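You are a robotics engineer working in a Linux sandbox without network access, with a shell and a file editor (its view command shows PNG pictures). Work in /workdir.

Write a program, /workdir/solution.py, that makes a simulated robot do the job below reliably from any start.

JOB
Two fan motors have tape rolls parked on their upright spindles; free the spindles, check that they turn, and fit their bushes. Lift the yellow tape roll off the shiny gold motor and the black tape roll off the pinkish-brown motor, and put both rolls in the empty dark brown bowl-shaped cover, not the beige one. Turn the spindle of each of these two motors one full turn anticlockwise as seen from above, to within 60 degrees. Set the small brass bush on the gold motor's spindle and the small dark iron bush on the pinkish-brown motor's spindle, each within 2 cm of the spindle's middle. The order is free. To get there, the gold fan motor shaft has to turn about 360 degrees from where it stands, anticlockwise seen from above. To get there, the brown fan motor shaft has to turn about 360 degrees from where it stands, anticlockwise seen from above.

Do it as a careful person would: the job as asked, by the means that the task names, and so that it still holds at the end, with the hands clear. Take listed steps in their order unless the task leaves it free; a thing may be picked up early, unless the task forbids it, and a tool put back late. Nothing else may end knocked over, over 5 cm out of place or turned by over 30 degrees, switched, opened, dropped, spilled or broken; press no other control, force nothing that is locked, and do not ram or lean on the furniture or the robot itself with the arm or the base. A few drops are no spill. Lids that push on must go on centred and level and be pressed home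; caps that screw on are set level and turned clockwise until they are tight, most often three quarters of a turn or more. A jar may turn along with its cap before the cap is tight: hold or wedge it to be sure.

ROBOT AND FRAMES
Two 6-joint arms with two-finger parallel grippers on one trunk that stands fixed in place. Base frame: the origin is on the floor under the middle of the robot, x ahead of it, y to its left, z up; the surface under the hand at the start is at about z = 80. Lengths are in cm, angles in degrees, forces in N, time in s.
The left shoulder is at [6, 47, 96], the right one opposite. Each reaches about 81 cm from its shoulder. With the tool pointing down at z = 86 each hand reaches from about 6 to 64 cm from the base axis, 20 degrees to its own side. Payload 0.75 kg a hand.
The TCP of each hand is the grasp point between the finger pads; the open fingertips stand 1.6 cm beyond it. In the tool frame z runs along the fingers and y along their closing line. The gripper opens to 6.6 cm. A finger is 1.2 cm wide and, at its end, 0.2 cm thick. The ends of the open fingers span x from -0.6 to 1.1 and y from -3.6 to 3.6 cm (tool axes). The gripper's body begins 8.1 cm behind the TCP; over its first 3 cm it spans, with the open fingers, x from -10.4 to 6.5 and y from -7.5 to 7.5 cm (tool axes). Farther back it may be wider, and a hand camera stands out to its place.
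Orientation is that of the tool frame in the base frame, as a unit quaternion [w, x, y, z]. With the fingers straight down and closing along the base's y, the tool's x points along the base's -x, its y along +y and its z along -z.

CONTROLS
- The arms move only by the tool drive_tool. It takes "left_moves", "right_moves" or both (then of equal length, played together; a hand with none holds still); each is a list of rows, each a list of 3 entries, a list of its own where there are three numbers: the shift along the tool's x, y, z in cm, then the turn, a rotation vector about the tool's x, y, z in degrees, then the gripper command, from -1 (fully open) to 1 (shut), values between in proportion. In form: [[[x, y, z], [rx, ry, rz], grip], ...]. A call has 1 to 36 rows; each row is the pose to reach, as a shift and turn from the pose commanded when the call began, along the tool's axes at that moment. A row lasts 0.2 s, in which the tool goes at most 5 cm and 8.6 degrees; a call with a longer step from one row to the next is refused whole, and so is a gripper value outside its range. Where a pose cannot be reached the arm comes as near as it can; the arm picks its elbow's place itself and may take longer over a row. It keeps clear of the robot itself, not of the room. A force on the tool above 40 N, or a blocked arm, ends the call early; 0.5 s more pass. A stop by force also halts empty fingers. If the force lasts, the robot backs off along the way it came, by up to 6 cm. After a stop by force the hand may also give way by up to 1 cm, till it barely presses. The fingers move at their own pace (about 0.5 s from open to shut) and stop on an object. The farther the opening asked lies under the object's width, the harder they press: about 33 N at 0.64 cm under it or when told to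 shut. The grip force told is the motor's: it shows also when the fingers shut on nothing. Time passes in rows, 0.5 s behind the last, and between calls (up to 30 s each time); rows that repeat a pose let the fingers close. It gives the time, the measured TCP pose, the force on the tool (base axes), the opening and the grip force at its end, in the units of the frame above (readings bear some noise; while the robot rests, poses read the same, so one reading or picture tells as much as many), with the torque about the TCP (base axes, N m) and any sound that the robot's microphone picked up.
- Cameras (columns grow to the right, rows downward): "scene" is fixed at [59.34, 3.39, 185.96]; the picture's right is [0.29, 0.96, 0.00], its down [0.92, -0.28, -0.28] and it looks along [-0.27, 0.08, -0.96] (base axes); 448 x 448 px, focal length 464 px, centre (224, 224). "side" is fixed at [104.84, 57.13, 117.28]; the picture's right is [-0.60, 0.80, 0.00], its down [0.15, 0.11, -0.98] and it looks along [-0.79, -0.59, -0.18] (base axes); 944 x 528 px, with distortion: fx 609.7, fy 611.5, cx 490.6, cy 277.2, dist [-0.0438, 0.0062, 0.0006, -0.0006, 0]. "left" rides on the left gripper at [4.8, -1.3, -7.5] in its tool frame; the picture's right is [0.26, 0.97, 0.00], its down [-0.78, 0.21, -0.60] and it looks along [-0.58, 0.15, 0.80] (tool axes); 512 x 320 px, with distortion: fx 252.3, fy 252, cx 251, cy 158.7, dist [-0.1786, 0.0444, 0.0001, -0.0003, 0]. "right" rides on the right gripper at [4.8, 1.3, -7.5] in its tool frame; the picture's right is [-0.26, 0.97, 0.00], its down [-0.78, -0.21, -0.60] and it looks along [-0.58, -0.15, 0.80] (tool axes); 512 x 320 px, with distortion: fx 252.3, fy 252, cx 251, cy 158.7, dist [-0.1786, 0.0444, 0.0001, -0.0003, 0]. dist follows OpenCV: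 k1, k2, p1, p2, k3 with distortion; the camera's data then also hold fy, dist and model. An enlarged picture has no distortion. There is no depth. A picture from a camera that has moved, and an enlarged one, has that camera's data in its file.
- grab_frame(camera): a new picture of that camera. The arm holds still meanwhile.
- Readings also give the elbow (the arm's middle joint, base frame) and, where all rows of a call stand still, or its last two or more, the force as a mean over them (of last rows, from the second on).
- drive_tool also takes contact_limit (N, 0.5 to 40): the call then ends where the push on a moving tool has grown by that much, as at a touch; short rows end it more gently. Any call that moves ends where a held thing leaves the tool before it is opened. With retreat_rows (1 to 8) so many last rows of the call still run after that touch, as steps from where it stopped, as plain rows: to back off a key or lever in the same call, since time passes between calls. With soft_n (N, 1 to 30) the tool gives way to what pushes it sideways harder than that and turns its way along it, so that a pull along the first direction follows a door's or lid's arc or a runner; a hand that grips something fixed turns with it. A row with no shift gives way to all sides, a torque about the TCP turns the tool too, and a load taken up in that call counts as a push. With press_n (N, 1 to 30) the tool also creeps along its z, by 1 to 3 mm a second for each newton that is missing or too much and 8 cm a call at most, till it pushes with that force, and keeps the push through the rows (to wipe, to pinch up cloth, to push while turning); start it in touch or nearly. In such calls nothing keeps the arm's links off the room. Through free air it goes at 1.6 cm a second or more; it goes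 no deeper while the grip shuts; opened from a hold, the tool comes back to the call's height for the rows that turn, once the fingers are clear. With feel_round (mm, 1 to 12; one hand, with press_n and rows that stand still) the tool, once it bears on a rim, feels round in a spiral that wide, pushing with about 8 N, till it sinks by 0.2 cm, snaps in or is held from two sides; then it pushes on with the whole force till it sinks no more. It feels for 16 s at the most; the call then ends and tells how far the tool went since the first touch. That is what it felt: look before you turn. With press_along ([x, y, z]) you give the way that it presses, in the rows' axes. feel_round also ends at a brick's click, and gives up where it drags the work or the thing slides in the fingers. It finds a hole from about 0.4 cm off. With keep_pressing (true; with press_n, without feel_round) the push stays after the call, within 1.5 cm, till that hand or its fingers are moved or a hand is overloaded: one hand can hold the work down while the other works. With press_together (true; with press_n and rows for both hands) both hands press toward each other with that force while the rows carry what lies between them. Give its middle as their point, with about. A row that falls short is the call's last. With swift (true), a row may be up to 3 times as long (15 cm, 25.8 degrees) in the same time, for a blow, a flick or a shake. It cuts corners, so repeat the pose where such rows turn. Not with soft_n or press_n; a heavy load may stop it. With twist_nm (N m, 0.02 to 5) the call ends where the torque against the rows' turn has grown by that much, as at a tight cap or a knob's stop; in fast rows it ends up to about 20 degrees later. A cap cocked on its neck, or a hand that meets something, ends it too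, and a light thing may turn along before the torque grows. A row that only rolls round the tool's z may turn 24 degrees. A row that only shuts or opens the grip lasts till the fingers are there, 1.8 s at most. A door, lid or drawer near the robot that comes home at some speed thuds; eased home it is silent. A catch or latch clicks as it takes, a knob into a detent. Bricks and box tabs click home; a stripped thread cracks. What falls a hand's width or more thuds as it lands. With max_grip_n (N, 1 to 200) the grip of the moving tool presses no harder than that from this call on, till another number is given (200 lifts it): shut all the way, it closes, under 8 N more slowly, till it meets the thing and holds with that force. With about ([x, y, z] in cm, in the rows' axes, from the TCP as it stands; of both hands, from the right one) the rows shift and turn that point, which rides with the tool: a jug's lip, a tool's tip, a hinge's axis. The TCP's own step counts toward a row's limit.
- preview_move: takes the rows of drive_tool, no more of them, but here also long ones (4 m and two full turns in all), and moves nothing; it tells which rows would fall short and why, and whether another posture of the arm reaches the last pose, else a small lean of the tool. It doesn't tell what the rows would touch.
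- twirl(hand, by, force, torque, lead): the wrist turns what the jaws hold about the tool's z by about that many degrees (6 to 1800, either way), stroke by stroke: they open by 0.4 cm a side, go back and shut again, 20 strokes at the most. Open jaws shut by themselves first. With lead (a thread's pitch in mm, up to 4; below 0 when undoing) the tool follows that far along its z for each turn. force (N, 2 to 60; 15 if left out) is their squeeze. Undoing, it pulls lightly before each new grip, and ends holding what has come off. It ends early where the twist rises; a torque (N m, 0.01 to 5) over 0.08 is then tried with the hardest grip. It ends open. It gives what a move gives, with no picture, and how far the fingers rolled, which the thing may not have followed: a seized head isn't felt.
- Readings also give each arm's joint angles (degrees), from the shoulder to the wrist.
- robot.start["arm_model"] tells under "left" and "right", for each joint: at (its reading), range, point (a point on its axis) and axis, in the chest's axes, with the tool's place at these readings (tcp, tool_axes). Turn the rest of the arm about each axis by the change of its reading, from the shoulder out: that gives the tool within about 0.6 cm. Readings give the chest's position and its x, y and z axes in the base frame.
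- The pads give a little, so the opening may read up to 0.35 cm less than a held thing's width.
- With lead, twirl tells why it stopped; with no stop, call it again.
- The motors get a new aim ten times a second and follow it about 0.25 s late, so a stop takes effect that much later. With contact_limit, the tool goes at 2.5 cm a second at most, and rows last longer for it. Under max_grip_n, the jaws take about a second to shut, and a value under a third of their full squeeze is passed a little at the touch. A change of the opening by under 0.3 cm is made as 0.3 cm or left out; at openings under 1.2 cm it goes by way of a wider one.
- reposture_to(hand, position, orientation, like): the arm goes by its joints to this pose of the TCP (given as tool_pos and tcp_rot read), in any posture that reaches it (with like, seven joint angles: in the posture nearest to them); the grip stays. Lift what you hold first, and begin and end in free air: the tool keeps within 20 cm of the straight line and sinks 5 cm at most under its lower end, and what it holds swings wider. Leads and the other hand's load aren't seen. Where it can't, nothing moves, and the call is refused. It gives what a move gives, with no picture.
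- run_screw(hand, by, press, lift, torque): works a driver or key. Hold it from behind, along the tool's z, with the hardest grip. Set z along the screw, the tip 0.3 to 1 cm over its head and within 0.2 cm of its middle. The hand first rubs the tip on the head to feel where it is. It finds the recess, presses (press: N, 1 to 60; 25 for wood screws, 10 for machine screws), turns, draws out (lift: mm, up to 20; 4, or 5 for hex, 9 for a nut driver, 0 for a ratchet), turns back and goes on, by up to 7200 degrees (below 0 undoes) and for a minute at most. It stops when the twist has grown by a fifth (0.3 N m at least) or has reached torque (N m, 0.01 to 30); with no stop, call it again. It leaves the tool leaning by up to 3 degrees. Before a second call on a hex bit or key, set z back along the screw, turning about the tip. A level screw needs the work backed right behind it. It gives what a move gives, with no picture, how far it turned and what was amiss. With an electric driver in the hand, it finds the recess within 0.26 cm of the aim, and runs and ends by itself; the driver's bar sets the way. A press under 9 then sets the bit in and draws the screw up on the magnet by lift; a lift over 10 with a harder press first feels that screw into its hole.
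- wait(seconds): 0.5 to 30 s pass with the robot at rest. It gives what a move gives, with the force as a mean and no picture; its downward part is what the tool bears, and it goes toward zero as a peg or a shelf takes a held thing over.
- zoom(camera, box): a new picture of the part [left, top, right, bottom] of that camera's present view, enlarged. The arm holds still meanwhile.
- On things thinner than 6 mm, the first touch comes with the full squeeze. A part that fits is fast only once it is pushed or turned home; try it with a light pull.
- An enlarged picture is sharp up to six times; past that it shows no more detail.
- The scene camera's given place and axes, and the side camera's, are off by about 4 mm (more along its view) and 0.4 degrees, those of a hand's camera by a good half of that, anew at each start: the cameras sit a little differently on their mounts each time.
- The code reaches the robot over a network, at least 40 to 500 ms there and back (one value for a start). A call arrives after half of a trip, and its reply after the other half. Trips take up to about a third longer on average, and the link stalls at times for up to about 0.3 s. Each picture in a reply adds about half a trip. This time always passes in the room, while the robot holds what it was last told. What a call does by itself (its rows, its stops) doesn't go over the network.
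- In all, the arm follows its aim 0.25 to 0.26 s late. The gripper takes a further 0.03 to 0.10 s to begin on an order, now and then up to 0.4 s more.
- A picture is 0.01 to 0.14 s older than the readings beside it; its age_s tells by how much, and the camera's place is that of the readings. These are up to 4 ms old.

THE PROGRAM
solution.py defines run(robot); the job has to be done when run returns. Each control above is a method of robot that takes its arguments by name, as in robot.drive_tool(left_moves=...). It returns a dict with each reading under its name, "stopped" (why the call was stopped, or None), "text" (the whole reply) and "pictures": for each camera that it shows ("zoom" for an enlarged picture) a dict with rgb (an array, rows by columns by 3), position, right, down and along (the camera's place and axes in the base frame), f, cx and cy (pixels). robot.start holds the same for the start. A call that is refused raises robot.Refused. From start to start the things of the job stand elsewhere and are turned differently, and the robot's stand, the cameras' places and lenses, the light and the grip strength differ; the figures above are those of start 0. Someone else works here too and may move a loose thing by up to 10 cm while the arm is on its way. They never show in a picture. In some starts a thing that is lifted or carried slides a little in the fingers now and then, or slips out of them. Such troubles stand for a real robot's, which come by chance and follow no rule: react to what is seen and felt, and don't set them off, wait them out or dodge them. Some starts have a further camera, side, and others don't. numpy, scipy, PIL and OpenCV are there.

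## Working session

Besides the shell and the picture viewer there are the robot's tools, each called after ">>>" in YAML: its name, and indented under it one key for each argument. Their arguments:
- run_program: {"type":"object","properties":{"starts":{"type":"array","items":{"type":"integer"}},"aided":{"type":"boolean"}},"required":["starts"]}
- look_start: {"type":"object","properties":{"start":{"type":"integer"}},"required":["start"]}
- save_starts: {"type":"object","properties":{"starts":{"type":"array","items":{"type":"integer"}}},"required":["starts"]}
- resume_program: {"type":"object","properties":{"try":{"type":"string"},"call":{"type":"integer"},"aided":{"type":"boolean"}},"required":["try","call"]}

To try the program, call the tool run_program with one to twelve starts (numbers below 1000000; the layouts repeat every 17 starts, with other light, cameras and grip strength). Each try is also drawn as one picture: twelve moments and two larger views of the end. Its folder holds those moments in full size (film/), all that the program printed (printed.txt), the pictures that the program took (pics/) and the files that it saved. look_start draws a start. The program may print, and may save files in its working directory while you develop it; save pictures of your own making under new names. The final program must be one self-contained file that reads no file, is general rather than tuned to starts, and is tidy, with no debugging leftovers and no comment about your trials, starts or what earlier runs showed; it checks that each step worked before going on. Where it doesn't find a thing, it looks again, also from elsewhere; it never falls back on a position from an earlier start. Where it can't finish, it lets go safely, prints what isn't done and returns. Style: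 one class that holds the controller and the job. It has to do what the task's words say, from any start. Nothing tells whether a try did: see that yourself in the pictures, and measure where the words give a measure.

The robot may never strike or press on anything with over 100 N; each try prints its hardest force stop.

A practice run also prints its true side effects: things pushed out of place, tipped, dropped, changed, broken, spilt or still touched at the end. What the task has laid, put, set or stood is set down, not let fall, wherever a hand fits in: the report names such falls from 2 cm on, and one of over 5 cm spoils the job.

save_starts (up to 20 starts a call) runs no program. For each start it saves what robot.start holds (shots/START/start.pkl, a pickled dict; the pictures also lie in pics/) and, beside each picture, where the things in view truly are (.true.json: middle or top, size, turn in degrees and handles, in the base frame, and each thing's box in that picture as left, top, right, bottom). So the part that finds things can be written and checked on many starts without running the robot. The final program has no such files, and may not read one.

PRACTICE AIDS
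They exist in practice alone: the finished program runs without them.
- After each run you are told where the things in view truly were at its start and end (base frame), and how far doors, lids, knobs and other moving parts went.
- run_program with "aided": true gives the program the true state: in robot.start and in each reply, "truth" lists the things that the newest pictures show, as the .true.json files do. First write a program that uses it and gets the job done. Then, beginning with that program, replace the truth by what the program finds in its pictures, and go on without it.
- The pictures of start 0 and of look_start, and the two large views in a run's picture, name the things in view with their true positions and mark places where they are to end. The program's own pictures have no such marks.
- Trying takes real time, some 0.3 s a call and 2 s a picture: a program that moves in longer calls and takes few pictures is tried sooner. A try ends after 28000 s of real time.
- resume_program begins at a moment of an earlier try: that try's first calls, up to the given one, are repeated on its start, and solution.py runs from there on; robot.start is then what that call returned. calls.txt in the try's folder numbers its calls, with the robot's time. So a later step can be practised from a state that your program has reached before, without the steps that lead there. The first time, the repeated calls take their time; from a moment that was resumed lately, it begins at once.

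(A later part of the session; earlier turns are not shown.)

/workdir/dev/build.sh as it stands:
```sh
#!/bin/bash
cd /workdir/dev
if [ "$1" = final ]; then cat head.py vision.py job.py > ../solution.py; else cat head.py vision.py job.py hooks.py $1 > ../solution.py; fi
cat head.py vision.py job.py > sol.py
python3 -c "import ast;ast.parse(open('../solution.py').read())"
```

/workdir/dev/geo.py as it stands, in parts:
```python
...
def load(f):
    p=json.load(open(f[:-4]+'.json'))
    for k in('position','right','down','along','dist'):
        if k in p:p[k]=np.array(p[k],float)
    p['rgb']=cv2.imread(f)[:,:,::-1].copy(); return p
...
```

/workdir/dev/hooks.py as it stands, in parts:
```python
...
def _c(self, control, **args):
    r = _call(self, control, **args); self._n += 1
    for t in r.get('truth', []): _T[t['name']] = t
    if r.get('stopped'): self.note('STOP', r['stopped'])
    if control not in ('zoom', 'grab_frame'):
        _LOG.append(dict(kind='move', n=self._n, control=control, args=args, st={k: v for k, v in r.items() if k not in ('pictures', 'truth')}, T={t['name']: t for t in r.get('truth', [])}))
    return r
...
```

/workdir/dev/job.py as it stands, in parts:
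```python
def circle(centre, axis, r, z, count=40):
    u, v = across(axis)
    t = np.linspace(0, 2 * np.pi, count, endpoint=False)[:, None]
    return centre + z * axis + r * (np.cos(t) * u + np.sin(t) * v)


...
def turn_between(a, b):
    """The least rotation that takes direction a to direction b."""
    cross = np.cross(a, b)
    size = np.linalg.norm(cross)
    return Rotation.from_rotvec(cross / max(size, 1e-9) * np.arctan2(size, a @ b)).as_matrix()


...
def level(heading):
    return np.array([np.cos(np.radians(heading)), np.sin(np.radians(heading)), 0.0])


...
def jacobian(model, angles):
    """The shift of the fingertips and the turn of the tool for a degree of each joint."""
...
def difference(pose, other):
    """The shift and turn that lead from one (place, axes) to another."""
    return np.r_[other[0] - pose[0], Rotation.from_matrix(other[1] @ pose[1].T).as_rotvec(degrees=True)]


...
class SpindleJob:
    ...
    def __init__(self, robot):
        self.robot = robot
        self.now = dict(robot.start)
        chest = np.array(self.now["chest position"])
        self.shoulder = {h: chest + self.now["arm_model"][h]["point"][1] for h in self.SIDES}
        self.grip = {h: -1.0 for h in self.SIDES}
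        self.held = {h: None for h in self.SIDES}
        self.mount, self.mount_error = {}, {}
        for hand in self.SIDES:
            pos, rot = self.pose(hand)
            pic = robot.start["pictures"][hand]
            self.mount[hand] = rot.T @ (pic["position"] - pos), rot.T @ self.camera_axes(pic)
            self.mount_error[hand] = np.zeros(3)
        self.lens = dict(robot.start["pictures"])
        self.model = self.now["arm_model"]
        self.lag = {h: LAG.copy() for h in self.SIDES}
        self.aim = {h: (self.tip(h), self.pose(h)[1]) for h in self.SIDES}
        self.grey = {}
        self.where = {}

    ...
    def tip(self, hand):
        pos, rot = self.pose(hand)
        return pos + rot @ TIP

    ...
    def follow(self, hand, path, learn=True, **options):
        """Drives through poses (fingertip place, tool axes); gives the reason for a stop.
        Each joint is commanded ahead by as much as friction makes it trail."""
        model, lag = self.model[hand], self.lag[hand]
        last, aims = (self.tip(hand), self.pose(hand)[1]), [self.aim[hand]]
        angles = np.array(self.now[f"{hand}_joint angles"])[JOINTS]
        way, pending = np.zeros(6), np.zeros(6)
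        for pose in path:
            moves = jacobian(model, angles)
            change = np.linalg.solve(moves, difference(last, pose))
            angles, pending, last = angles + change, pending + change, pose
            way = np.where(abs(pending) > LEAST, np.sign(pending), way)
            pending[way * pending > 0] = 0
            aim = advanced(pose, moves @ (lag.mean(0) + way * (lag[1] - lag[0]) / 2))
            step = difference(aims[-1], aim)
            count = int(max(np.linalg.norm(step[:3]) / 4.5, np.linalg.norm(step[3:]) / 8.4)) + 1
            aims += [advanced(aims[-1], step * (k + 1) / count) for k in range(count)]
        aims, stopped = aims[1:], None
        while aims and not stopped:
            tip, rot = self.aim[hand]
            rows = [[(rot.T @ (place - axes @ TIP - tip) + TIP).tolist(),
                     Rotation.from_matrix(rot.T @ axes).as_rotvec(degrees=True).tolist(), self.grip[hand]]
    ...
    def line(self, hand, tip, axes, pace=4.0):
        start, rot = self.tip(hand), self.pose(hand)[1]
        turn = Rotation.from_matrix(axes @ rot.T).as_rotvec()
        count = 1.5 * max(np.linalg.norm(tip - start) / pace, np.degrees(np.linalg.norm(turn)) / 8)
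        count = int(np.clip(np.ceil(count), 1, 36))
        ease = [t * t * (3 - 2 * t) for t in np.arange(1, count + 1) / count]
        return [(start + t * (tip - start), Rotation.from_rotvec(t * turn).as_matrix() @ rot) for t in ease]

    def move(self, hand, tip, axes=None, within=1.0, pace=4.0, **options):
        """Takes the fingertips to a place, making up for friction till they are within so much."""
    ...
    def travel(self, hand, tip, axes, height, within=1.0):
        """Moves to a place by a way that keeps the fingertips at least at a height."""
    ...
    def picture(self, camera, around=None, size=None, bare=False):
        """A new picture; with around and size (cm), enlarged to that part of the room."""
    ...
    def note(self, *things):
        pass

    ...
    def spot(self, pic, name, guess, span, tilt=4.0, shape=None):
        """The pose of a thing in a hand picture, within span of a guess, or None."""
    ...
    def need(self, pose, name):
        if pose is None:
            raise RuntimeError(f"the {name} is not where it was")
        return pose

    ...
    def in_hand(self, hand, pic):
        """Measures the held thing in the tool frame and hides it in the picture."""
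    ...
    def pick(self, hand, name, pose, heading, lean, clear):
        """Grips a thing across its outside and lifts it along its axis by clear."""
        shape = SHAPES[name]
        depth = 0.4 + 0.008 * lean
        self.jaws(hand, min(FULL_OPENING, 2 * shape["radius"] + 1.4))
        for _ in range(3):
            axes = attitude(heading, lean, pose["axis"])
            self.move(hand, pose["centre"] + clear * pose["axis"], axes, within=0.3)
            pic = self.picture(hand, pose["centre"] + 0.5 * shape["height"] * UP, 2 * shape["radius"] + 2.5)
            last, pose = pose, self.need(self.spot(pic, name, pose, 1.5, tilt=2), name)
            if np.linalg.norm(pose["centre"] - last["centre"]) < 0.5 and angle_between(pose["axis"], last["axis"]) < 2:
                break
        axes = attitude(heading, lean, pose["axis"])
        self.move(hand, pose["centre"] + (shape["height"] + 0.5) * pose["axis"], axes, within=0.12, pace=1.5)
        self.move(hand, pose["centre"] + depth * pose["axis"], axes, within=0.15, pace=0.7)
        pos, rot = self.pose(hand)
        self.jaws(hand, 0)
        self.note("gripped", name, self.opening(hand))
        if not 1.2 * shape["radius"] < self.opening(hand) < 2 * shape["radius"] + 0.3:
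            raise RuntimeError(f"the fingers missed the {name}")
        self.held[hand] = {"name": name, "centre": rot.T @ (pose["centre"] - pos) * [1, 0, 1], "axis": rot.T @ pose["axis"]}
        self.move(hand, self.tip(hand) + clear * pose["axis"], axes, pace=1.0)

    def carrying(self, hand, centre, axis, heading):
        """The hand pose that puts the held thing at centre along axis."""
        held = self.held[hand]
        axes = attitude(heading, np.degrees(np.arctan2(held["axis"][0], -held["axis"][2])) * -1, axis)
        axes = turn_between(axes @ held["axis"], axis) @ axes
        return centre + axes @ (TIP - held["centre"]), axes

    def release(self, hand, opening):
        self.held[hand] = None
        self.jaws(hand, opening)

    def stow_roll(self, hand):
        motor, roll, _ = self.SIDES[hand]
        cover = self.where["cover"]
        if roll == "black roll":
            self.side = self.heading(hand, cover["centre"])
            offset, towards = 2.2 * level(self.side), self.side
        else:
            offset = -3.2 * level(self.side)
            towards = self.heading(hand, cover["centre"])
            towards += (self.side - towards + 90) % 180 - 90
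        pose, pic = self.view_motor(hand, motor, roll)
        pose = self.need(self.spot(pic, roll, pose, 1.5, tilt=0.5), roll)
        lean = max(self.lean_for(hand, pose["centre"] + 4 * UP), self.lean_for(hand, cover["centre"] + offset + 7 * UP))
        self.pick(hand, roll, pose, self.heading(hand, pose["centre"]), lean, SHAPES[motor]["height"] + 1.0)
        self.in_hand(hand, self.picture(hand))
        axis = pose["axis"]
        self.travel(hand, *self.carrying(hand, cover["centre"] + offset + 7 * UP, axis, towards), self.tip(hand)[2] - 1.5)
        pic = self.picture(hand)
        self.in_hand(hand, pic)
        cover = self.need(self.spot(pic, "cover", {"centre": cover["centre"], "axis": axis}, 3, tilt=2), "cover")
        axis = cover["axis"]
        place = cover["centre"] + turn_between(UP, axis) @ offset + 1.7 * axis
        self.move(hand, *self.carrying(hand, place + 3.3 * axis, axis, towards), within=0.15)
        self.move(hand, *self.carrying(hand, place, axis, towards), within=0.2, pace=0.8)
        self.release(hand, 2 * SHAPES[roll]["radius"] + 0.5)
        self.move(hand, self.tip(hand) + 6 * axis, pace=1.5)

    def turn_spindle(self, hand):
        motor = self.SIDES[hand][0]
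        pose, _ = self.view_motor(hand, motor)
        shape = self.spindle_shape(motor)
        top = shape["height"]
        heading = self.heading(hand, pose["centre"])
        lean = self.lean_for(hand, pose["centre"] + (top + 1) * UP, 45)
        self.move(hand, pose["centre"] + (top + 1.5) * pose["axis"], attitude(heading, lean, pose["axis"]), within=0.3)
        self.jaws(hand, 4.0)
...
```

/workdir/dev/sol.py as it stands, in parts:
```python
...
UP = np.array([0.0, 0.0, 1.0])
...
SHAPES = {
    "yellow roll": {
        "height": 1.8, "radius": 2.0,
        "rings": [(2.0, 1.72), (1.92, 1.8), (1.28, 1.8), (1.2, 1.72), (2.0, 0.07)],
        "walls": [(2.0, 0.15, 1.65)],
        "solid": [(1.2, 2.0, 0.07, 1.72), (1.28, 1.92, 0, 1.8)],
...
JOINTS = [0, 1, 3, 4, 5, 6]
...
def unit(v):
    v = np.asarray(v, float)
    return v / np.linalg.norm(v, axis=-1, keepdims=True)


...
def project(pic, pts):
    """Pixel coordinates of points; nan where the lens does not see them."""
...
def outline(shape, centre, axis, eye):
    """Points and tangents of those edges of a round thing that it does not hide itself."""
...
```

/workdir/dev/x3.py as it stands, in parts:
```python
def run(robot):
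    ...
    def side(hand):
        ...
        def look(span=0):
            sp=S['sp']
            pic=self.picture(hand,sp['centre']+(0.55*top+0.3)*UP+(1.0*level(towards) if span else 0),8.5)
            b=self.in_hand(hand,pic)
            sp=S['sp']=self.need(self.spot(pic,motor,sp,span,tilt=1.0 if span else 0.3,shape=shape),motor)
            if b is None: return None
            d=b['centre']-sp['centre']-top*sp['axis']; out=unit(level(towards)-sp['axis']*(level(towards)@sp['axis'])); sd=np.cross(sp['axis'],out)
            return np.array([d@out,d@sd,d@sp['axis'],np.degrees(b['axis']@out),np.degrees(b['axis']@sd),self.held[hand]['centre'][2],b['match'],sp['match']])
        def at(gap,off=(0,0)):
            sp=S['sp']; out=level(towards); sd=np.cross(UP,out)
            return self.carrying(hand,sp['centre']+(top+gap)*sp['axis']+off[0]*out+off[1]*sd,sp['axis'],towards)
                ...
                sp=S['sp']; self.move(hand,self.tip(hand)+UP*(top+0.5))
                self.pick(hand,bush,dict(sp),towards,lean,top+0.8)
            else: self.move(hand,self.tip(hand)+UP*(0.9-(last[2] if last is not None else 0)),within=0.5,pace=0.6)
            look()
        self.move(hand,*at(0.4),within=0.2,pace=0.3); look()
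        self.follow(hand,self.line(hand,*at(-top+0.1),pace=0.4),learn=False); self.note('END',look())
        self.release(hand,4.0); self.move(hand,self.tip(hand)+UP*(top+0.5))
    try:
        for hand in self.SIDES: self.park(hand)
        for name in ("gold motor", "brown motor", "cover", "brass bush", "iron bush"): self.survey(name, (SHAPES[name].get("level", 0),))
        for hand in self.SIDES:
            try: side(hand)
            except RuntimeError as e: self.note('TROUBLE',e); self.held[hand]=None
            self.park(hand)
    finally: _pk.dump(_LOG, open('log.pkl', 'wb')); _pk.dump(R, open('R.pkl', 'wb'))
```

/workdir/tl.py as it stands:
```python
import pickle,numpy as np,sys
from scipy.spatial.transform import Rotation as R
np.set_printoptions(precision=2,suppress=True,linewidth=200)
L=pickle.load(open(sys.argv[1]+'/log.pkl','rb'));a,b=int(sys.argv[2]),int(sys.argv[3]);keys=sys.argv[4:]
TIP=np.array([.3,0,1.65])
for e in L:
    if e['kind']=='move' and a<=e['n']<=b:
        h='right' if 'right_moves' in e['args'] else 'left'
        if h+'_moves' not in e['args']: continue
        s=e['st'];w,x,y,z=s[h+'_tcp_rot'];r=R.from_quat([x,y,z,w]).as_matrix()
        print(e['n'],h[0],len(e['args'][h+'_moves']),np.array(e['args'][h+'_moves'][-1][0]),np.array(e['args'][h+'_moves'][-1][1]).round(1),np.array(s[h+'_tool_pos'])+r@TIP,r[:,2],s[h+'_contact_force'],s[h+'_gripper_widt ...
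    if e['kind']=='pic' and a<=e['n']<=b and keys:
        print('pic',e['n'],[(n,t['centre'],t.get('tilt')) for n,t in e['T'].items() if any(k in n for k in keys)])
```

```bash
cd /workdir && for r in 010_start3 010_start4; do echo $r; grep -E "TRIAL|TROUBLE|END|STOP|gripped|calib" runs/$r/notes.txt | cut -c1-230; grep -B6 TROUBLE runs/$r/notes.txt | head -8 | cut -c1-150; done
```

```text
010_start3
[16 15s] calibrate right [-0.11 -0.34 0.03] 0.86
[31 30s] gripped black roll 5.84
[36 36s] TROUBLE the cover is not where it was
[41 47s] calibrate left [0.01 -0.26 0.07] 0.75
[53 59s] gripped yellow roll 3.59
[66 80s] calibrate left [0.01 -0.26 0.07] 0.80
[80 95s] gripped brass bush 2.48
[92 107s] TRIAL left [-0.07 -0.06 0.29 0.40 0.28 2.01 0.76 0.85] -> [-0.04 -0.17 -0.06 0.07 0.18 1.99 0.78 0.85] [0.03 -0.11 -0.32] -> None
[100 118s] TRIAL left [-0.20 -0.12 0.46 -0.12 0.12 1.99 0.80 0.83] -> [-0.26 -0.16 -0.07 -0.05 0.11 1.98 0.75 0.84] [-0.02 -0.03 -0.56] -> [-0.30 -0.10 -0.07 0.19 0.13 1.91 0.77 0.83]
[106 124s] TRIAL left [-0.04 -0.33 0.28 -0.12 0.11 1.91 0.76 0.85] -> [-0.04 -0.39 -0.06 0.12 0.23 1.90 0.78 0.84] [0.06 -0.06 -0.36] -> None
[114 135s] TRIAL left [-0.13 -0.01 0.24 -0.01 0.17 1.90 0.78 0.85] -> [-0.11 -0.09 -0.06 -0.24 0.58 1.91 0.76 0.84] [0.02 -0.02 -0.29] -> [-0.18 -0.06 -0.06 0.43 0.90 1.90 0.78 0.84]
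[120 141s] TRIAL left [-0.15 0.08 0.60 -0.31 0.06 1.90 0.74 0.83] -> [-0.13 0.02 -0.08 -0.48 0.30 1.90 0.74 0.85] [0.02 -0.07 -0.66] -> None
[128 152s] TRIAL left [-0.18 0.03 0.41 -0.02 -0.32 1.89 0.78 0.83] -> [-0.19 -0.06 -0.07 -0.05 0.30 1.89 0.73 0.84] [-0.01 -0.06 -0.51] -> [-0.31 0.00 -0.07 -0.82 0.67 1.89 0.79 0.80]
[134 157s] TRIAL left [-0.37 -0.27 0.38 -0.04 -0.23 1.89 0.81 0.84] -> [-0.37 -0.32 -0.08 -0.40 -0.45 1.90 0.77 0.82] [0.03 -0.02 -0.47] -> None
[142 168s] TRIAL left [-0.11 -0.27 0.43 0.29 0.28 1.89 0.76 0.83] -> [-0.02 -0.31 -0.07 0.25 0.29 1.88 0.77 0.84] [0.09 -0.03 -0.51] -> [-0.03 -0.32 -0.06 -0.03 0.32 1.89 0.77 0.84]
[148 174s] TRIAL left [-0.13 -0.08 0.41 0.04 -0.06 1.89 0.78 0.83] -> [-0.08 -0.17 -0.06 -0.38 0.50 1.88 0.76 0.80] [0.04 -0.09 -0.50] -> None
[156 185s] TRIAL left [0.12 -0.20 0.47 -0.15 0.45 1.88 0.75 0.83] -> [0.16 -0.26 -0.07 0.34 0.55 1.88 0.75 0.83] [0.08 -0.07 -0.57] -> [0.14 -0.20 -0.08 0.41 0.35 1.88 0.76 0.83]
[163 192s] TRIAL left [0.15 0.10 0.36 -0.70 -0.35 1.87 0.75 0.81] -> [0.15 0.06 -0.08 0.76 0.33 1.86 0.74 0.83] [0.03 -0.02 -0.50] -> None
[172 204s] TRIAL left [-0.03 0.13 0.39 -0.36 0.32 1.84 0.75 0.83] -> [0.06 0.08 -0.09 -0.42 0.60 1.87 0.70 0.85] [0.06 -0.06 -0.47] -> [-0.03 0.07 -0.07 -0.89 1.27 1.85 0.69 0.81]
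[179 212s] END [0.42 -0.15 -0.08 0.12 0.00 1.85 0.75 0.80]
[25 23s] spot black roll [48.02 -11.51 88.39] [-0.54 -0.83] 0.80 1.00 [71.89 72.30 75.84] 83.00
[31 30s] gripped black roll 5.84
[33 32s] spot black roll [47.97 -11.39 91.47] [0.34 -0.77] 0.78 0.86 [63.89 62.89 64.12] 104.00
[33 32s] in hand [0.88 -0.01 2.14] [-20.08 -0.42]
[36 36s] spot black roll [32.53 9.07 86.82] [-2.20 1.17] 0.68 0.86 [52.86 50.10 50.56] 68.00
[36 36s] in hand [0.90 -0.02 2.10] [-20.16 -0.22]
[36 36s] TROUBLE the cover is not where it was
010_start4
[15 18s] calibrate right [-0.33 0.19 -0.29] 0.88
[26 33s] gripped black roll 5.80
[31 40s] TROUBLE the cover is not where it was
[36 52s] calibrate left [-0.18 0.07 -0.01] 0.80
[46 65s] gripped yellow roll 3.65
[59 89s] calibrate left [-0.18 0.07 0.01] 0.83
[75 111s] gripped brass bush 2.49
[88 128s] TRIAL left [0.01 -0.08 0.46 0.18 0.10 1.93 0.79 0.85] -> [-0.09 -0.26 -0.07 -0.07 -0.14 1.81 0.77 0.84] [-0.06 -0.16 -0.68] -> None
[97 143s] TRIAL left [0.06 0.10 0.44 0.24 0.43 1.82 0.77 0.86] -> [0.14 -0.05 -0.07 0.11 0.77 1.81 0.76 0.85] [0.09 -0.14 -0.47] -> [0.11 -0.08 -0.05 -0.44 1.13 1.81 0.76 0.85]
[103 150s] TRIAL left [0.03 0.28 0.43 -0.34 0.06 1.81 0.77 0.84] -> [0.02 0.13 -0.07 -0.30 1.13 1.80 0.75 0.84] [0.04 -0.13 -0.55] -> None
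[112 164s] TRIAL left [0.23 -0.19 0.38 0.15 0.91 1.80 0.79 0.84] -> [0.24 -0.36 -0.05 0.03 1.33 1.80 0.78 0.83] [0.02 -0.15 -0.43] -> [0.28 -0.32 -0.04 -0.34 1.45 1.80 0.78 0.85]
[118 171s] TRIAL left [0.23 0.11 0.58 -0.60 -0.15 1.82 0.78 0.84] -> [0.26 0.05 -0.07 -0.65 0.12 1.80 0.77 0.84] [0.05 -0.04 -0.71] -> None
[126 184s] TRIAL left [-0.00 -0.09 0.54 -0.09 0.32 1.81 0.81 0.83] -> [0.05 -0.25 -0.07 -0.15 0.64 1.81 0.78 0.83] [0.06 -0.16 -0.62] -> [-0.08 -0.23 -0.05 -0.60 1.24 1.81 0.76 0.82]
[132 191s] TRIAL left [0.00 -0.01 0.36 -0.10 0.19 1.81 0.77 0.84] -> [0.00 -0.13 -0.08 -0.39 0.38 1.81 0.75 0.82] [0.01 -0.14 -0.45] -> None
[140 204s] TRIAL left [-0.05 -0.10 0.21 0.13 0.11 1.82 0.79 0.84] -> [-0.02 -0.23 -0.06 0.04 0.67 1.81 0.79 0.82] [0.03 -0.12 -0.29] -> [-0.07 -0.24 -0.06 -0.68 0.81 1.81 0.77 0.81]
[146 212s] TRIAL left [0.23 0.07 0.23 0.09 0.12 1.81 0.77 0.85] -> [0.23 -0.05 -0.08 0.03 0.63 1.81 0.78 0.84] [0.03 -0.11 -0.34] -> None
[153 220s] TRIAL left [0.07 0.07 0.59 -0.36 0.25 1.82 0.79 0.83] -> [0.01 0.03 -0.94 0.24 0.16 1.81 0.74 0.81] [-0.08 -0.09 -1.36] -> None
[160 229s] TRIAL left [0.29 -0.02 0.71 -0.63 0.03 1.81 0.79 0.84] -> [0.26 -0.15 -0.07 -0.41 0.36 1.81 0.77 0.82] [-0.01 -0.13 -0.76] -> None
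[170 245s] TRIAL left [-0.10 0.38 0.34 0.11 0.26 1.81 0.77 0.82] -> [-0.06 0.32 -0.08 -0.22 0.81 1.82 0.76 0.80] [0.03 -0.02 -0.44] -> [-0.14 0.24 -0.07 -0.37 0.83 1.82 0.73 0.82]
[176 253s] END [0.00 -0.16 -0.08 -1.59 0.23 1.82 0.76 0.81]
[20 24s] spot black roll [47.95 -12.41 88.23] [2.96 -1.55] 0.77 1.00 [66.34 62.07 64.06] 74.00
[26 33s] gripped black roll 5.80
[28 35s] spot black roll [48.08 -12.38 91.06] [3.51 -1.25] 0.68 0.81 [73.92 69.58 71.43] 98.00
[28 35s] in hand [0.67 0.02 2.31] [-32.31 0.12]
[31 40s] spot black roll [38.09 11.44 86.81] [1.75 -0.60] 0.59 0.81 [75.72 65.87 69.05] 65.00
[31 40s] in hand [0.67 0.00 2.32] [-32.36 0.38]
[31 40s] TROUBLE the cover is not where it was
```

```bash
cd /workdir && cat > tt.py <<'E'
import pickle,sys
L=pickle.load(open(sys.argv[1]+'/log.pkl','rb'));last=None
for e in L:
    if e['kind']=='pic':
        v=[(t['centre'],t.get('now',t.get('tilt'))) for n,t in sorted(e['T'].items()) if any(k in n for k in sys.argv[2:])]
        if v!=last: print(e['n'],v)
        last=v
E
python3 tt.py runs/010_start4 'gold fan motor shaft' | tr '\n' ' '; echo; python3 tt.py runs/010_start3 'gold fan motor shaft' | tr '\n' ' '; echo; python3 tl.py runs/010_start4 82 90; python3 tl.py runs/010_start4 171 178
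```

```text
3 [([53.5, 30.2, 87.9], 0.0)] 88 [([53.6, 30.2, 87.9], -0.8)] 95 [([53.6, 30.2, 87.9], -2.1)] 97 [([53.6, 30.2, 87.9], -4.0)] 103 [([53.6, 30.1, 87.9], -4.0)] 105 [([53.7, 30.1, 87.9], -3.9)] 110 [([53.7, 30.1, 87.9], -4.3)] 112 [([53.7, 30.1, 87.9], -7.3)] 124 [([53.8, 30.1, 87.9], -7.9)] 126 [([53.8, 30.1, 87.9], -10.0)] 132 [([53.8, 30.0, 87.9], -10.6)] 134 [([53.8, 30.0, 87.9], -10.7)] 138 [([53.9, 30.0, 87.9], -11.1)] 140 [([53.9, 30.0, 87.9], -13.7)] 146 [([53.9, 30.0, 87.9], -14.3)] 148 [([53.9, 30.0, 87.9], -14.4)] 153 [([53.9, 30.0, 87.9], -14.3)] 160 [([54.0, 30.0, 87.9], -14.5)] 170 [([54.0, 30.0, 87.9], -11.4)] 176 [([54.2, 29.9, 87.9], -14.2)] 
3 [([53.5, 30.2, 87.9], 0.0)] 92 [([53.5, 30.2, 87.9], -1.1)] 94 [([53.5, 30.2, 87.9], -1.2)] 98 [([53.6, 30.2, 87.9], -1.6)] 100 [([53.6, 30.2, 87.9], -2.5)] 106 [([53.6, 30.2, 87.9], -3.0)] 108 [([53.6, 30.2, 87.9], -3.3)] 112 [([53.6, 30.2, 87.9], -3.6)] 114 [([53.6, 30.2, 87.9], -8.4)] 120 [([53.6, 30.2, 87.9], -8.5)] 122 [([53.7, 30.2, 87.9], -8.5)] 126 [([53.7, 30.1, 87.9], -8.6)] 128 [([53.7, 30.1, 87.9], -11.2)] 136 [([53.7, 30.1, 87.9], -11.3)] 140 [([53.7, 30.1, 87.9], -11.9)] 142 [([53.8, 30.1, 87.9], -13.8)] 148 [([53.8, 30.1, 87.9], -14.2)] 150 [([53.8, 30.1, 87.9], -14.3)] 154 [([53.8, 30.1, 87.9], -14.6)] 156 [([53.8, 30.1, 87.9], -18.8)] 163 [([53.8, 30.1, 87.9], -19.1)] 165 [([53.8, 30.1, 87.9], -19.2)] 170 [([53.8, 30.1, 87.9], -18.0)] 172 [([53.9, 30.0, 87.9], -16.4)] 179 [([54.0, 30.0, 87.9], -17.7)] 
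82 l 1 [-0.01 -0.06 -0.19] [-0.4 -0.2 -0.5] [53.39 30.69 90.37] [-0.05 -0.   -1.  ] [21.9, -7.0, 0.3] 2.49 
83 l 1 [-0.38 -0.05 -0.83] [-0.1 -0.8  0. ] [53.52 30.61 90.71] [-0.05 -0.01 -1.  ] [-3.8, 0.8, -9.2] 2.49 
85 l 4 [ 0.44 -0.13  1.24] [ 0.1  0.5 -0. ] [53.29 30.46 90.13] [-0.04 -0.   -1.  ] [23.5, -8.5, 1.3] 2.49 
87 l 6 [ 0.16 -0.05  3.14] [0.3 2.5 0. ] [53.23 30.3  89.45] [-0.04 -0.01 -1.  ] [15.0, -5.8, 16.8] 2.49 
89 l 3 [-0.3  -0.21 -4.12] [ 0.5 -3.3 -0. ] [53.18 30.21 90.46] [-0.05 -0.02 -1.  ] [-1.3, 0.0, -7.7] 2.49 
171 l 3 [-0.49 -0.11 -2.03] [ 0.3 -1.1  0.2] [53.95 30.43 90.51] [-0.02 -0.02 -1.  ] [-3.0, 0.6, -9.7] 2.49 
173 l 4 [ 0.19 -0.19  2.87] [-0.8  3.3  0. ] [53.73 30.25 89.85] [-0.03 -0.   -1.  ] [-19.0, 8.7, -1.9] 2.49 
175 l 12 [ 0.31 -0.09  3.74] [0.9 0.5 0. ] [54.01 30.05 89.41] [ 0.   -0.03 -1.  ] [6.2, -1.6, 36.5] 2.49 
177 l 1 [0 0 0] [0 0 0] [53.56 29.99 86.4 ] [-0.04 -0.02 -1.  ] [-11.7, 3.9, 0.7] 4.0 
178 l 2 [-0.33 -0.35 -6.05] [ 0.3 -3.  -0.1] [53.77 29.75 90.1 ] [-0.03 -0.03 -1.  ] [-3.5, 2.6, -8.0] 4.0 
```

```bash
cd /workdir/dev && python3 - <<'E'
s=open('job.py').read()
s=s.replace('''        angles = np.array(self.now[f"{hand}_joint angles"])[JOINTS]
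        way, pending = np.zeros(6), np.zeros(6)
''','''        angles = np.array(self.now[f"{hand}_joint angles"])[JOINTS]
        way, pending = np.zeros(6), np.zeros(6)
        resting = np.linalg.solve(jacobian(model, angles), difference(last, aims[0]))
''')
s=s.replace('''moves @ (lag.mean(0) + way * (lag[1] - lag[0]) / 2))''','''moves @ np.select([way < 0, way > 0], lag, resting))''')
a=s.index('        self.travel(hand, *self.carrying(hand, cover["centre"] + offset + 7');b=s.index('    def turn_spindle')
s=s[:a]+'''        self.travel(hand, *self.carrying(hand, cover["centre"] - 5.5 * level(towards) + 8 * UP, axis, towards), self.tip(hand)[2] - 1.5)
        pic = self.picture(hand)
        self.in_hand(hand, pic)
        cover = self.need(self.spot(pic, "cover", {"centre": cover["centre"], "axis": axis}, 3, tilt=1), "cover")
        axis = cover["axis"]
        offset = turn_between(UP, axis) @ offset
        self.move(hand, *self.carrying(hand, cover["centre"] + 0.7 * offset + 5.6 * axis, axis, towards), within=0.3)
        path = [self.carrying(hand, cover["centre"] + share * offset + height * axis, axis, towards)
                for share, height in ((0.7, 5.2), (0.72, 4.6), (0.8, 4.0), (0.95, 3.5), (1, 3.0), (1, 2.4), (1, 2.0), (1, 1.8))]
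        self.follow(hand, path, learn=False)
        self.note("placed", self.tip(hand) - path[-1][0], self.now[f"{hand}_contact_force"])
        self.release(hand, 2 * SHAPES[roll]["radius"] + 0.5)
        self.move(hand, self.tip(hand) + 6 * axis, pace=1.5)

'''+s[b:]
s=s.replace('''axes, within=0.15, pace=0.7)''','''axes, within=0.3, pace=0.5, learn=False)''').replace("axes, within=0.12, pace=1.5)","axes, within=0.2, pace=1.5)")
open('job.py','w').write(s)
s=open('hooks.py').read()
s=s.replace("control=control, args=args, st=","control=control, args=args, lag={h: v.copy() for h, v in self.lag.items()}, st=")
open('hooks.py','w').write(s)
s=open('x3.py').read()
a=s.index('        def at(gap');b=s.index("    try:\n        for hand in self.SIDES: self.park")
s=s[:a]+'''        def at(gap,off=np.zeros(3),tilt=np.zeros(3)):
            sp=S['sp']
            return self.carrying(hand,sp['centre']+(top+gap)*sp['axis']+off,unit(sp['axis']+np.radians(1)*tilt),towards)
        look(1.2)
        self.move(hand,*at(0.9),within=0.5,pace=1.0); look()
        for k in range(10):
            off=np.r_[rnd.normal(size=2)*(0.08 if k>3 else 0),0]
            low=level(towards+(0,90,180,270)[k%4]); th=7*low
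            self.move(hand,*at(0.5,off+0.3*low,th),within=0.4,pace=0.4)
            a=look()
            path=[at(g,off+0.3*low,th) for g in np.linspace(a[2],-0.3,5)[1:]]
            path+=[at(-0.3-0.15*t,off+(0.3-0.6*t)*low,th) for t in np.linspace(0,1,7)[1:]]
            path+=[at(-0.45-0.6*t,off-0.3*(1-t)*low,th*(1-t)) for t in np.linspace(0,1,8)[1:]]
            self.follow(hand,path,learn=False)
            f=self.now[hand+'_contact_force'][2]; last=look()
            R.append((hand,k,a,last)); self.note('TRIAL',hand,k%4,a[:5],'->',last,f)
            if last is not None and last[2]<-0.3 and abs(last[3])<8 and (last[5]>2.2 or abs(np.degrees(self.held[hand]['axis'][0])+lean)>6):
                self.follow(hand,self.line(hand,*at(-top+0.1),pace=0.6),learn=False)
                self.release(hand,4.0)
                sp=S['sp']; self.move(hand,self.tip(hand)+UP*(top+0.5))
                self.pick(hand,bush,dict(sp),towards,lean,top+0.8)
            elif k>7 and last[2]<-0.3:
                self.follow(hand,self.line(hand,*at(-top+0.1),pace=0.6),learn=False); self.note('END',look())
                self.release(hand,4.0); self.move(hand,self.tip(hand)+UP*(top+0.5)); return
            else: self.move(hand,self.tip(hand)+UP*(0.9-(last[2] if last is not None else 0)),within=0.5,pace=0.6)
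            look()
'''+s[b:]
open('x3.py','w').write(s)
E
./build.sh x3.py
```

```text
(no output)
```

>>> run_program:
  starts: [3,4]
  aided: true

```text
start 3: the program ran to its end; ended at 178 s after 140 calls; force stops 0; side effects: tape black is still touched; picture: runs/011_start3/film.png
truly, at the start (base frame, cm): yellow tape roll middle [53.5, 30.2, 87.3], turned -90.0 degrees; cover top [30.8, 6.0, 80.4], turned 5.0 degrees; insulating tape roll middle [48.0, -12.0, 89.3], turned -90.0 degrees; gold fan motor shaft middle [53.5, 30.2, 87.9], turned to 0.0 degrees (shut 0.0, open 360.0); brown fan motor shaft middle [48.0, -12.0, 89.5], turned to 0.0 degrees (shut 0.0, open 360.0); brass shaft bush middle [36.4, 17.2, 80.7], turned 91.0 degrees; gold fan motor middle [53.5, 30.2, 83.3], turned -70.0 degrees; iron shaft bush middle [22.8, -13.5, 80.7], turned 2.0 degrees; brown fan motor middle [48.0, -12.0, 84.2], turned -90.0 degrees; yellow screwdriver middle [33.5, 27.3, 81.2], turned 85.0 degrees; scorched motor cover middle [30.8, 6.0, 82.2], turned 5.0 degrees; teal nose pliers middle [35.0, 36.5, 80.8], turned -5.0 degrees; teal nose pliers handle middle [33.3, 38.8, 81.6], turned to 1.0 degrees (shut 0.0, open 34.0); red nose pliers middle [35.5, 39.5, 80.5], turned -15.0 degrees; red nose pliers handle middle [34.6, 41.9, 80.5], turned to 2.0 degrees (shut 0.0, open 34.0); slate fan motor shaft middle [51.8, 50.5, 92.0], turned to 0.0 degrees (shut 0.0, open 360.0)
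truly, at the end (base frame, cm): yellow tape roll middle [28.6, 3.4, 82.1], turned 168.0 degrees; cover top [30.3, 5.9, 80.4], turned 2.0 degrees; insulating tape roll middle [27.3, -39.5, 112.6], turned -107.0 degrees; gold fan motor shaft middle [53.6, 30.1, 87.9], turned to -8.5 degrees (shut 0.0, open 360.0); brown fan motor shaft middle [48.0, -12.0, 89.5], turned to -0.0 degrees (shut 0.0, open 360.0); brass shaft bush middle [53.6, 30.1, 87.1], turned 114.0 degrees; gold fan motor middle [53.6, 30.1, 83.3], turned -70.0 degrees; iron shaft bush middle [22.8, -13.5, 80.7], turned 2.0 degrees; brown fan motor middle [48.0, -12.0, 84.2], turned -90.0 degrees; water bottle middle [34.7, 64.7, 94.9], turned -30.0 degrees; pink combination pliers middle [32.8, 50.6, 80.7], turned -19.0 degrees; pink combination pliers handle middle [31.7, 53.9, 80.7], turned to 5.0 degrees (shut 0.0, open 34.0); slate fan motor shaft middle [51.8, 50.5, 92.0], turned to 0.0 degrees (shut 0.0, open 360.0); teal nose pliers handle middle [33.3, 38.8, 81.6], turned to 1.0 degrees (shut 0.0, open 34.0); red nose pliers handle middle [34.6, 41.9, 80.5], turned to 2.0 degrees (shut 0.0, open 34.0); red nose pliers middle [35.5, 39.5, 80.5], turned -15.0 degrees
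truly, parts that move: gold fan motor shaft turns from 0 (shut) to 360 (open) degrees: 0 at the start, -11.1 to 11.8 on the way, -8.5 at the end; brown fan motor shaft turns from 0 (shut) to 360 (open) degrees: 0 at the start, 0 to 0 on the way, -0 at the end; teal nose pliers handle turns from 0 (shut) to 34 (open) degrees: 1 at the start, 1 to 1 on the way, 1 at the end; red nose pliers handle turns from 0 (shut) to 34 (open) degrees: 2 at the start, 2 to 2 on the way, 2 at the end; slate fan motor shaft turns from 0 (shut) to 360 (open) degrees: 0 at the start, 0 to 0 on the way, 0 at the end; pink combination pliers handle turns from 0 (shut) to 34 (open) degrees: 5 at the start, 5 to 5 on the way, 5 at the end; tool drawer slides from 0 (shut) to 300 (open) mm: 0 at the start, 0 to 0 on the way, 0 at the end

start 4: the program ran to its end; ended at 103 s after 67 calls; force stops 0; side effects: tape yellow is still touched; picture: runs/011_start4/film.png
truly, at the start (base frame, cm): yellow tape roll middle [53.5, 30.2, 87.3], turned -90.0 degrees; cover top [37.0, 9.0, 80.4], turned -90.0 degrees; insulating tape roll middle [48.0, -12.0, 89.3], turned -90.0 degrees; gold fan motor shaft middle [53.5, 30.2, 87.9], turned to 0.0 degrees (shut 0.0, open 360.0); brown fan motor shaft middle [48.0, -12.0, 89.5], turned to 0.0 degrees (shut 0.0, open 360.0); brass shaft bush middle [23.2, 9.7, 80.7], turned -156.0 degrees; gold fan motor middle [53.5, 30.2, 83.3], turned -70.0 degrees; iron shaft bush middle [29.1, -1.9, 80.7], turned -67.0 degrees; brown fan motor middle [48.0, -12.0, 84.2], turned -90.0 degrees; scorched motor cover middle [37.0, 9.0, 82.2], turned -90.0 degrees; yellow screwdriver middle [33.5, 27.3, 81.2], turned 85.0 degrees;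 teal nose pliers middle [35.0, 36.5, 80.8], turned -5.0 degrees; teal nose pliers handle middle [33.3, 38.8, 81.6], turned to 1.0 degrees (shut 0.0, open 34.0); red nose pliers middle [35.5, 39.5, 80.5], turned -15.0 degrees; red nose pliers handle middle [34.6, 41.9, 80.5], turned to 2.0 degrees (shut 0.0, open 34.0); threading wire middle [59.3, 17.9, 80.5], turned -90.0 degrees
truly, at the end (base frame, cm): yellow tape roll middle [24.4, 54.4, 112.0], turned -49.0 degrees; cover top [37.0, 9.0, 80.4], turned -90.0 degrees; insulating tape roll middle [37.6, 10.9, 82.3], turned -68.0 degrees; gold fan motor shaft middle [53.5, 30.2, 87.9], turned to 0.0 degrees (shut 0.0, open 360.0); brown fan motor shaft middle [48.0, -12.0, 89.5], turned to 0.0 degrees (shut 0.0, open 360.0); brass shaft bush middle [23.2, 9.7, 80.7], turned -156.0 degrees; gold fan motor middle [53.5, 30.2, 83.3], turned -70.0 degrees; iron shaft bush middle [29.0, 3.6, 80.7], turned -44.0 degrees; brown fan motor middle [48.0, -12.0, 84.2], turned -90.0 degrees; bottle cap middle [34.7, 64.7, 109.3], turned -30.0 degrees; water bottle middle [34.7, 64.7, 94.9], turned -30.0 degrees; pink combination pliers middle [32.8, 50.6, 80.7], turned -19.0 degrees; pink combination pliers handle middle [31.7, 53.9, 80.7], turned to 5.0 degrees (shut 0.0, open 34.0); slate fan motor shaft middle [51.8, 50.5, 92.0], turned to 0.0 degrees (shut 0.0, open 360.0); teal nose pliers handle middle [33.3, 38.8, 81.6], turned to 1.0 degrees (shut 0.0, open 34.0); red nose pliers handle middle [34.6, 41.9, 80.5], turned to 2.0 degrees (shut 0.0, open 34.0)
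truly, parts that move: gold fan motor shaft turns from 0 (shut) to 360 (open) degrees: 0 at the start, 0 to 0 on the way, 0 at the end; brown fan motor shaft turns from 0 (shut) to 360 (open) degrees: 0 at the start, 0 to 0 on the way, 0 at the end; teal nose pliers handle turns from 0 (shut) to 34 (open) degrees: 1 at the start, 1 to 1 on the way, 1 at the end; red nose pliers handle turns from 0 (shut) to 34 (open) degrees: 2 at the start, 2 to 2 on the way, 2 at the end; pink combination pliers handle turns from 0 (shut) to 34 (open) degrees: 5 at the start, 5 to 5 on the way, 5 at the end; slate fan motor shaft turns from 0 (shut) to 360 (open) degrees: 0 at the start, 0 to 0 on the way, 0 at the end; tool drawer slides from 0 (shut) to 300 (open) mm: 0 at the start, 0 to 0 on the way, 0 at the end
```

```bash
cd /workdir && for r in $(ls -d runs/* | tail -2); do echo $r; grep -E "TRIAL|TROUBLE|END|STOP|gripped|placed|spot cover" $r/notes.txt | cut -c1-200; done
```

```text
runs/011_start3
[28 28s] gripped black roll 5.84
[33 34s] TROUBLE the cover is not where it was
[49 55s] gripped yellow roll 3.61
[54 63s] spot cover [30.21 6.44 79.79] [0.44 1.65] 0.60 0.31 [99.03 84.03 84.03] 75.00
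[56 67s] placed [0.12 0.03 0.20] [3.1, -3.6, 9.1]
[75 90s] gripped brass bush 2.48
[86 104s] TRIAL left 0 [0.17 0.13 0.15 7.26 -0.06] -> [-0.02 -0.00 -1.00 2.02 0.03 1.82 0.76 0.81] -0.60
[92 113s] TRIAL left 1 [-0.16 0.13 0.46 0.46 7.18] -> [0.02 -0.03 -1.02 -0.03 0.33 1.83 0.75 0.81] 3.70
[98 121s] TRIAL left 2 [-0.24 0.12 0.68 -6.60 0.55] -> [0.02 -0.01 -1.15 0.11 -0.36 1.83 0.75 0.81] -2.40
[104 129s] TRIAL left 3 [-0.05 -0.26 0.40 -0.24 -6.88] -> [0.02 -0.29 -0.08 -0.12 0.62 1.83 0.74 0.82] 19.10
[110 137s] TRIAL left 0 [0.24 0.05 0.40 6.99 -0.31] -> [-0.06 -0.35 -0.04 -1.16 1.16 1.83 0.75 0.81] 5.30
[116 145s] TRIAL left 1 [-0.23 0.18 0.52 0.32 7.15] -> [0.03 0.15 -0.05 -2.70 0.34 1.81 0.76 0.84] 19.60
[122 153s] TRIAL left 2 [-0.50 -0.30 0.56 -7.18 0.28] -> [0.20 -0.35 -0.05 -1.78 -0.78 1.81 0.76 0.83] 6.90
[128 160s] TRIAL left 3 [0.00 -0.38 0.43 -0.39 -6.95] -> [0.05 -0.35 -0.07 -0.53 -0.33 1.80 0.78 0.83] 18.80
[134 168s] TRIAL left 0 [0.27 -0.01 0.19 7.10 -0.64] -> [-0.02 -0.02 -0.93 0.09 0.36 1.81 0.75 0.79] 0.00
[136 170s] END [0.01 -0.01 -3.02 0.37 0.05 1.88 0.52 0.83]
runs/011_start4
[23 30s] gripped black roll 5.80
[28 36s] spot cover [36.98 8.30 79.67] [3.04 -0.63] 0.69 0.48 [185 150 128] 71.00
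[30 41s] placed [-0.08 0.07 0.02] [3.9, 7.0, 8.3]
[43 60s] TROUBLE the iron bush is not where it was
[60 86s] gripped yellow roll 3.68
[65 94s] TROUBLE the cover is not where it was
```

```bash
cd /workdir && python3 - <<'E'
import pickle,numpy as np
np.set_printoptions(precision=2,suppress=True,linewidth=200)
L=pickle.load(open('runs/011_start3/log.pkl','rb'))
for e in L:
    if e['kind']=='move' and 80<e['n']<135:
        s=e['st'];print(e['n'],len(e['args']['left_moves']),np.array(s['left_joint angles'])[[0,1,3,4,5,6]],s['left_tool_pos'],s['left_contact_force'][2],e['lag']['left'][0],e['lag']['left'][1])
E
ls runs/011_start3/pics | grep -E "right.png|left.png" | tr '\n' ' '; ls runs/011_start4/pics | grep -E "right.png|left.png"| tr '\n' ' '
```

```text
81 4 [18.8 33.5 67.6  1.  80.  -1.6] [53.78, 30.38, 91.97] 0.2 [-0.15 -1.91  0.04 -0.37 -0.19 -0.08] [ 0.13  0.29  0.47  0.13 -0.1   0.31]
83 2 [18.8 40.3 57.2  0.9 90.5 -1.4] [54.12, 30.31, 91.37] -4.1 [-0.13 -2.01  0.04 -0.49 -0.21 -0.07] [ 0.13  0.29  0.51  0.13 -0.1   0.31]
85 17 [18.7 33.9 70.5  1.6 76.4 -1.6] [53.66, 30.33, 90.19] -0.6 [-0.13 -2.01 -0.16 -0.49 -0.21 -0.07] [0.2  0.28 0.51 0.13 0.03 0.37]
87 5 [18.7 33.  68.8  1.6 79.1 -1.6] [53.59, 30.32, 91.83] -8.1 [-0.13 -2.01 -0.16 -0.49 -0.21 -0.07] [0.2  0.28 0.51 0.13 0.03 0.37]
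89 2 [15.5 31.8 71.6  8.8 76.1 -6.3] [53.65, 30.72, 91.65] 1.1 [-0.13 -2.06 -0.27 -0.49 -0.21 -0.07] [0.2  0.28 0.51 0.13 0.11 0.37]
91 17 [18.8 32.  73.8  1.5 72.5 -1.5] [53.58, 30.31, 90.17] 3.7 [-0.15 -2.04 -0.27 -0.49 -0.2  -0.21] [0.2  0.28 0.43 0.05 0.11 0.37]
93 5 [18.9 31.2 71.7  1.3 75.6 -1.4] [53.57, 30.27, 91.88] -9.4 [-0.15 -2.04 -0.27 -0.49 -0.2  -0.21] [0.2  0.28 0.43 0.05 0.11 0.37]
95 2 [18.6 26.1 80.8  1.6 65.2 -2.4] [53.21, 30.59, 91.85] -0.6 [-0.15 -2.12 -0.29 -0.49 -0.2  -0.21] [0.2  0.28 0.43 0.05 0.17 0.37]
97 17 [19.1 32.3 73.5  0.6 72.8 -1. ] [53.58, 30.3, 90.02] -2.4 [-0.07 -2.22 -0.29 -0.49 -0.5  -0.03] [0.2  0.28 0.74 0.05 0.17 0.37]
99 6 [19.1 31.3 71.1  0.6 76.3 -1. ] [53.57, 30.24, 92.17] -9.2 [-0.07 -2.22 -0.29 -0.49 -0.5  -0.03] [0.2  0.28 0.74 0.05 0.17 0.37]
101 3 [22.1 31.7 71.8 -5.9 75.7  3.3] [53.36, 29.89, 91.53] 4.9 [-0.07 -2.25 -0.17 -0.49 -0.5  -0.03] [0.2  0.28 0.74 0.05 0.03 0.37]
103 17 [19.  31.6 72.6  1.5 73.9 -1.4] [53.59, 30.05, 91.08] 19.1 [-0.07 -2.25 -0.17 -0.56 -0.47 -0.03] [0.26 0.28 0.66 0.05 0.03 0.44]
105 3 [18.8 31.  72.   1.8 75.2 -1.7] [53.5, 30.17, 91.96] -8.9 [-0.07 -2.25 -0.17 -0.56 -0.47 -0.03] [0.26 0.28 0.66 0.05 0.03 0.44]
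107 2 [18.9 37.9 60.8  1.1 86.6 -1.3] [54.07, 30.19, 91.56] -2.9 [-0.07 -2.15 -0.42 -0.56 -0.47 -0.03] [0.26 0.28 0.66 0.05 0.19 0.44]
109 17 [18.8 30.8 73.9  2.1 72.6 -2. ] [53.49, 30.05, 91.1] 5.3 [-0.07 -2.15 -0.3  -0.66 -0.47 -0.03] [0.32 0.19 0.66 0.05 0.11 0.49]
111 3 [18.5 30.4 72.9  2.2 74.1 -2.3] [53.6, 30.26, 92.05] -7.1 [-0.07 -2.15 -0.3  -0.66 -0.47 -0.03] [0.32 0.19 0.66 0.05 0.11 0.49]
113 2 [15.6 31.4 72.1  8.5 75.6 -6.7] [53.61, 30.74, 91.74] -3.2 [-0.07 -2.14 -0.31 -0.66 -0.47 -0.03] [0.32 0.19 0.66 0.05 0.15 0.49]
115 17 [18.8 30.9 73.9  0.9 72.3 -1.3] [53.74, 30.44, 91.06] 19.6 [-0.03 -2.14 -0.47 -0.66 -0.47  0.14] [ 0.32  0.33  0.66 -0.11  0.21  0.49]
117 3 [19.  30.6 72.6  0.8 74.  -1.2] [53.74, 30.25, 91.96] -9.6 [-0.03 -2.14 -0.47 -0.66 -0.47  0.14] [ 0.32  0.33  0.66 -0.11  0.21  0.49]
119 3 [19.4 26.4 80.6  0.7 65.7 -1. ] [52.96, 30.19, 91.67] -1.5 [-0.03 -2.2  -0.41 -0.66 -0.47  0.14] [ 0.32  0.33  0.66 -0.11  0.21  0.49]
121 17 [19.7 32.3 71.5  0.1 74.5 -0.5] [53.82, 29.82, 91.1] 6.9 [-0.03 -2.1  -0.41 -0.63 -0.38  0.14] [ 0.28  0.33  0.51 -0.11  0.21  0.49]
123 3 [19.7 32.1 70.   0.2 76.4 -0.5] [53.84, 29.77, 92.0] -9.9 [-0.03 -2.1  -0.41 -0.63 -0.38  0.14] [ 0.28  0.33  0.51 -0.11  0.21  0.49]
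125 2 [22.4 33.  69.5 -6.2 77.7  3.7] [53.55, 29.64, 91.55] -3.5 [-0.03 -2.2  -0.26 -0.63 -0.38  0.14] [ 0.28  0.33  0.51 -0.11  0.08  0.49]
127 17 [19.4 32.9 70.4  0.7 75.9 -0.9] [53.79, 29.89, 91.06] 18.8 [-0.03 -2.2  -0.34 -0.75 -0.38  0.14] [ 0.33  0.36  0.51 -0.11  0.14  0.49]
129 3 [19.3 32.7 69.1  1.1 77.6 -1.2] [53.83, 29.87, 91.96] -8.4 [-0.03 -2.2  -0.34 -0.75 -0.38  0.14] [ 0.33  0.36  0.51 -0.11  0.14  0.49]
131 2 [19.2 39.9 57.8  0.7 89.2 -1.2] [54.25, 29.98, 91.4] -4.3 [-0.03 -2.3  -0.22 -0.75 -0.38  0.14] [ 0.33  0.36  0.51 -0.11  0.05  0.49]
133 17 [18.8 33.4 71.2  1.5 75.1 -1.6] [53.82, 30.21, 90.22] 0.0 [-0.05 -2.3  -0.46 -0.69 -0.38  0.14] [ 0.33  0.42  0.51 -0.11  0.25  0.49]
000_left.png 000_right.png 018_right.png 019_right.png 034_right.png 038_right.png 044_left.png 045_left.png 060_left.png 064_left.png 074_left.png 075_left.png 077_left.png 000_left.png 000_right.png 017_right.png 018_right.png 029_right.png 033_right.png 043_right.png 044_right.png 047_right.png 058_left.png 059_left.png 075_left.png 079_left.png 
```

```bash
cd /workdir && cat > dev/fv.py <<'E'
"""fv.py out cols W run:n ... : logged pictures with their fits drawn"""
import sys,pickle,cv2,numpy as np
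sys.path.insert(0,'/workdir/dev');import sol,glob
out,cols,W=sys.argv[1],int(sys.argv[2]),int(sys.argv[3]);ims=[];C={}
for a in sys.argv[4:]:
    r,ns=a.split(':');r=glob.glob('/workdir/runs/'+r+'*')[0] if '_' not in r else '/workdir/runs/'+r
    if r not in C: C[r]=pickle.load(open(r+'/log.pkl','rb'))
    for n in map(int,ns.split(',')):
        p=[e for e in C[r] if e['kind']=='pic' and e['n']<=n][-1];n=p['n'];p=p['pic'];k=W/p['rgb'].shape[1]
        im=cv2.resize(p['rgb'][:,:,::-1],None,fx=k,fy=k,interpolation=cv2.INTER_CUBIC);best={}
        for e in C[r]:
            if e['kind']=='fit' and e['n']==n and e['result']:
                key=e['shape']['radius']
                if key not in best or e['result']['match']>best[key]['result']['match']: best[key]=e
        for i,e in enumerate(best.values()):
            f=e['result'];uv=sol.project(p,sol.outline(e['shape'],f['centre'],f['axis'],p['position'])[0])*k;col=[(0,255,0),(0,255,255),(255,255,0)][i%3]
            for u in uv[np.isfinite(uv).all(1)]: cv2.circle(im,(int(u[0]),int(u[1])),1,col,-1)
            cv2.putText(im,'r%.1f m%.2f v%.2f'%(e['shape']['radius'],f['match'],f['in_view']),(3,32+16*i),0,.5,col)
        cv2.putText(im,'%s %d'%(r.split('/')[-1],n),(3,14),0,.5,(0,255,0));ims.append(im)
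H=max(i.shape[0] for i in ims);ims=[np.pad(i,((0,H-i.shape[0]),(0,W-i.shape[1]),(0,0))) for i in ims]
while len(ims)%cols: ims.append(np.zeros_like(ims[0]))
cv2.imwrite(out,np.vstack([np.hstack(ims[i:i+cols]) for i in range(0,len(ims),cols)]))
E
python3 dev/fv.py pics/m1.png 2 760 011_start3:33,54 011_start4:28,65
```

```text
(no output)
```

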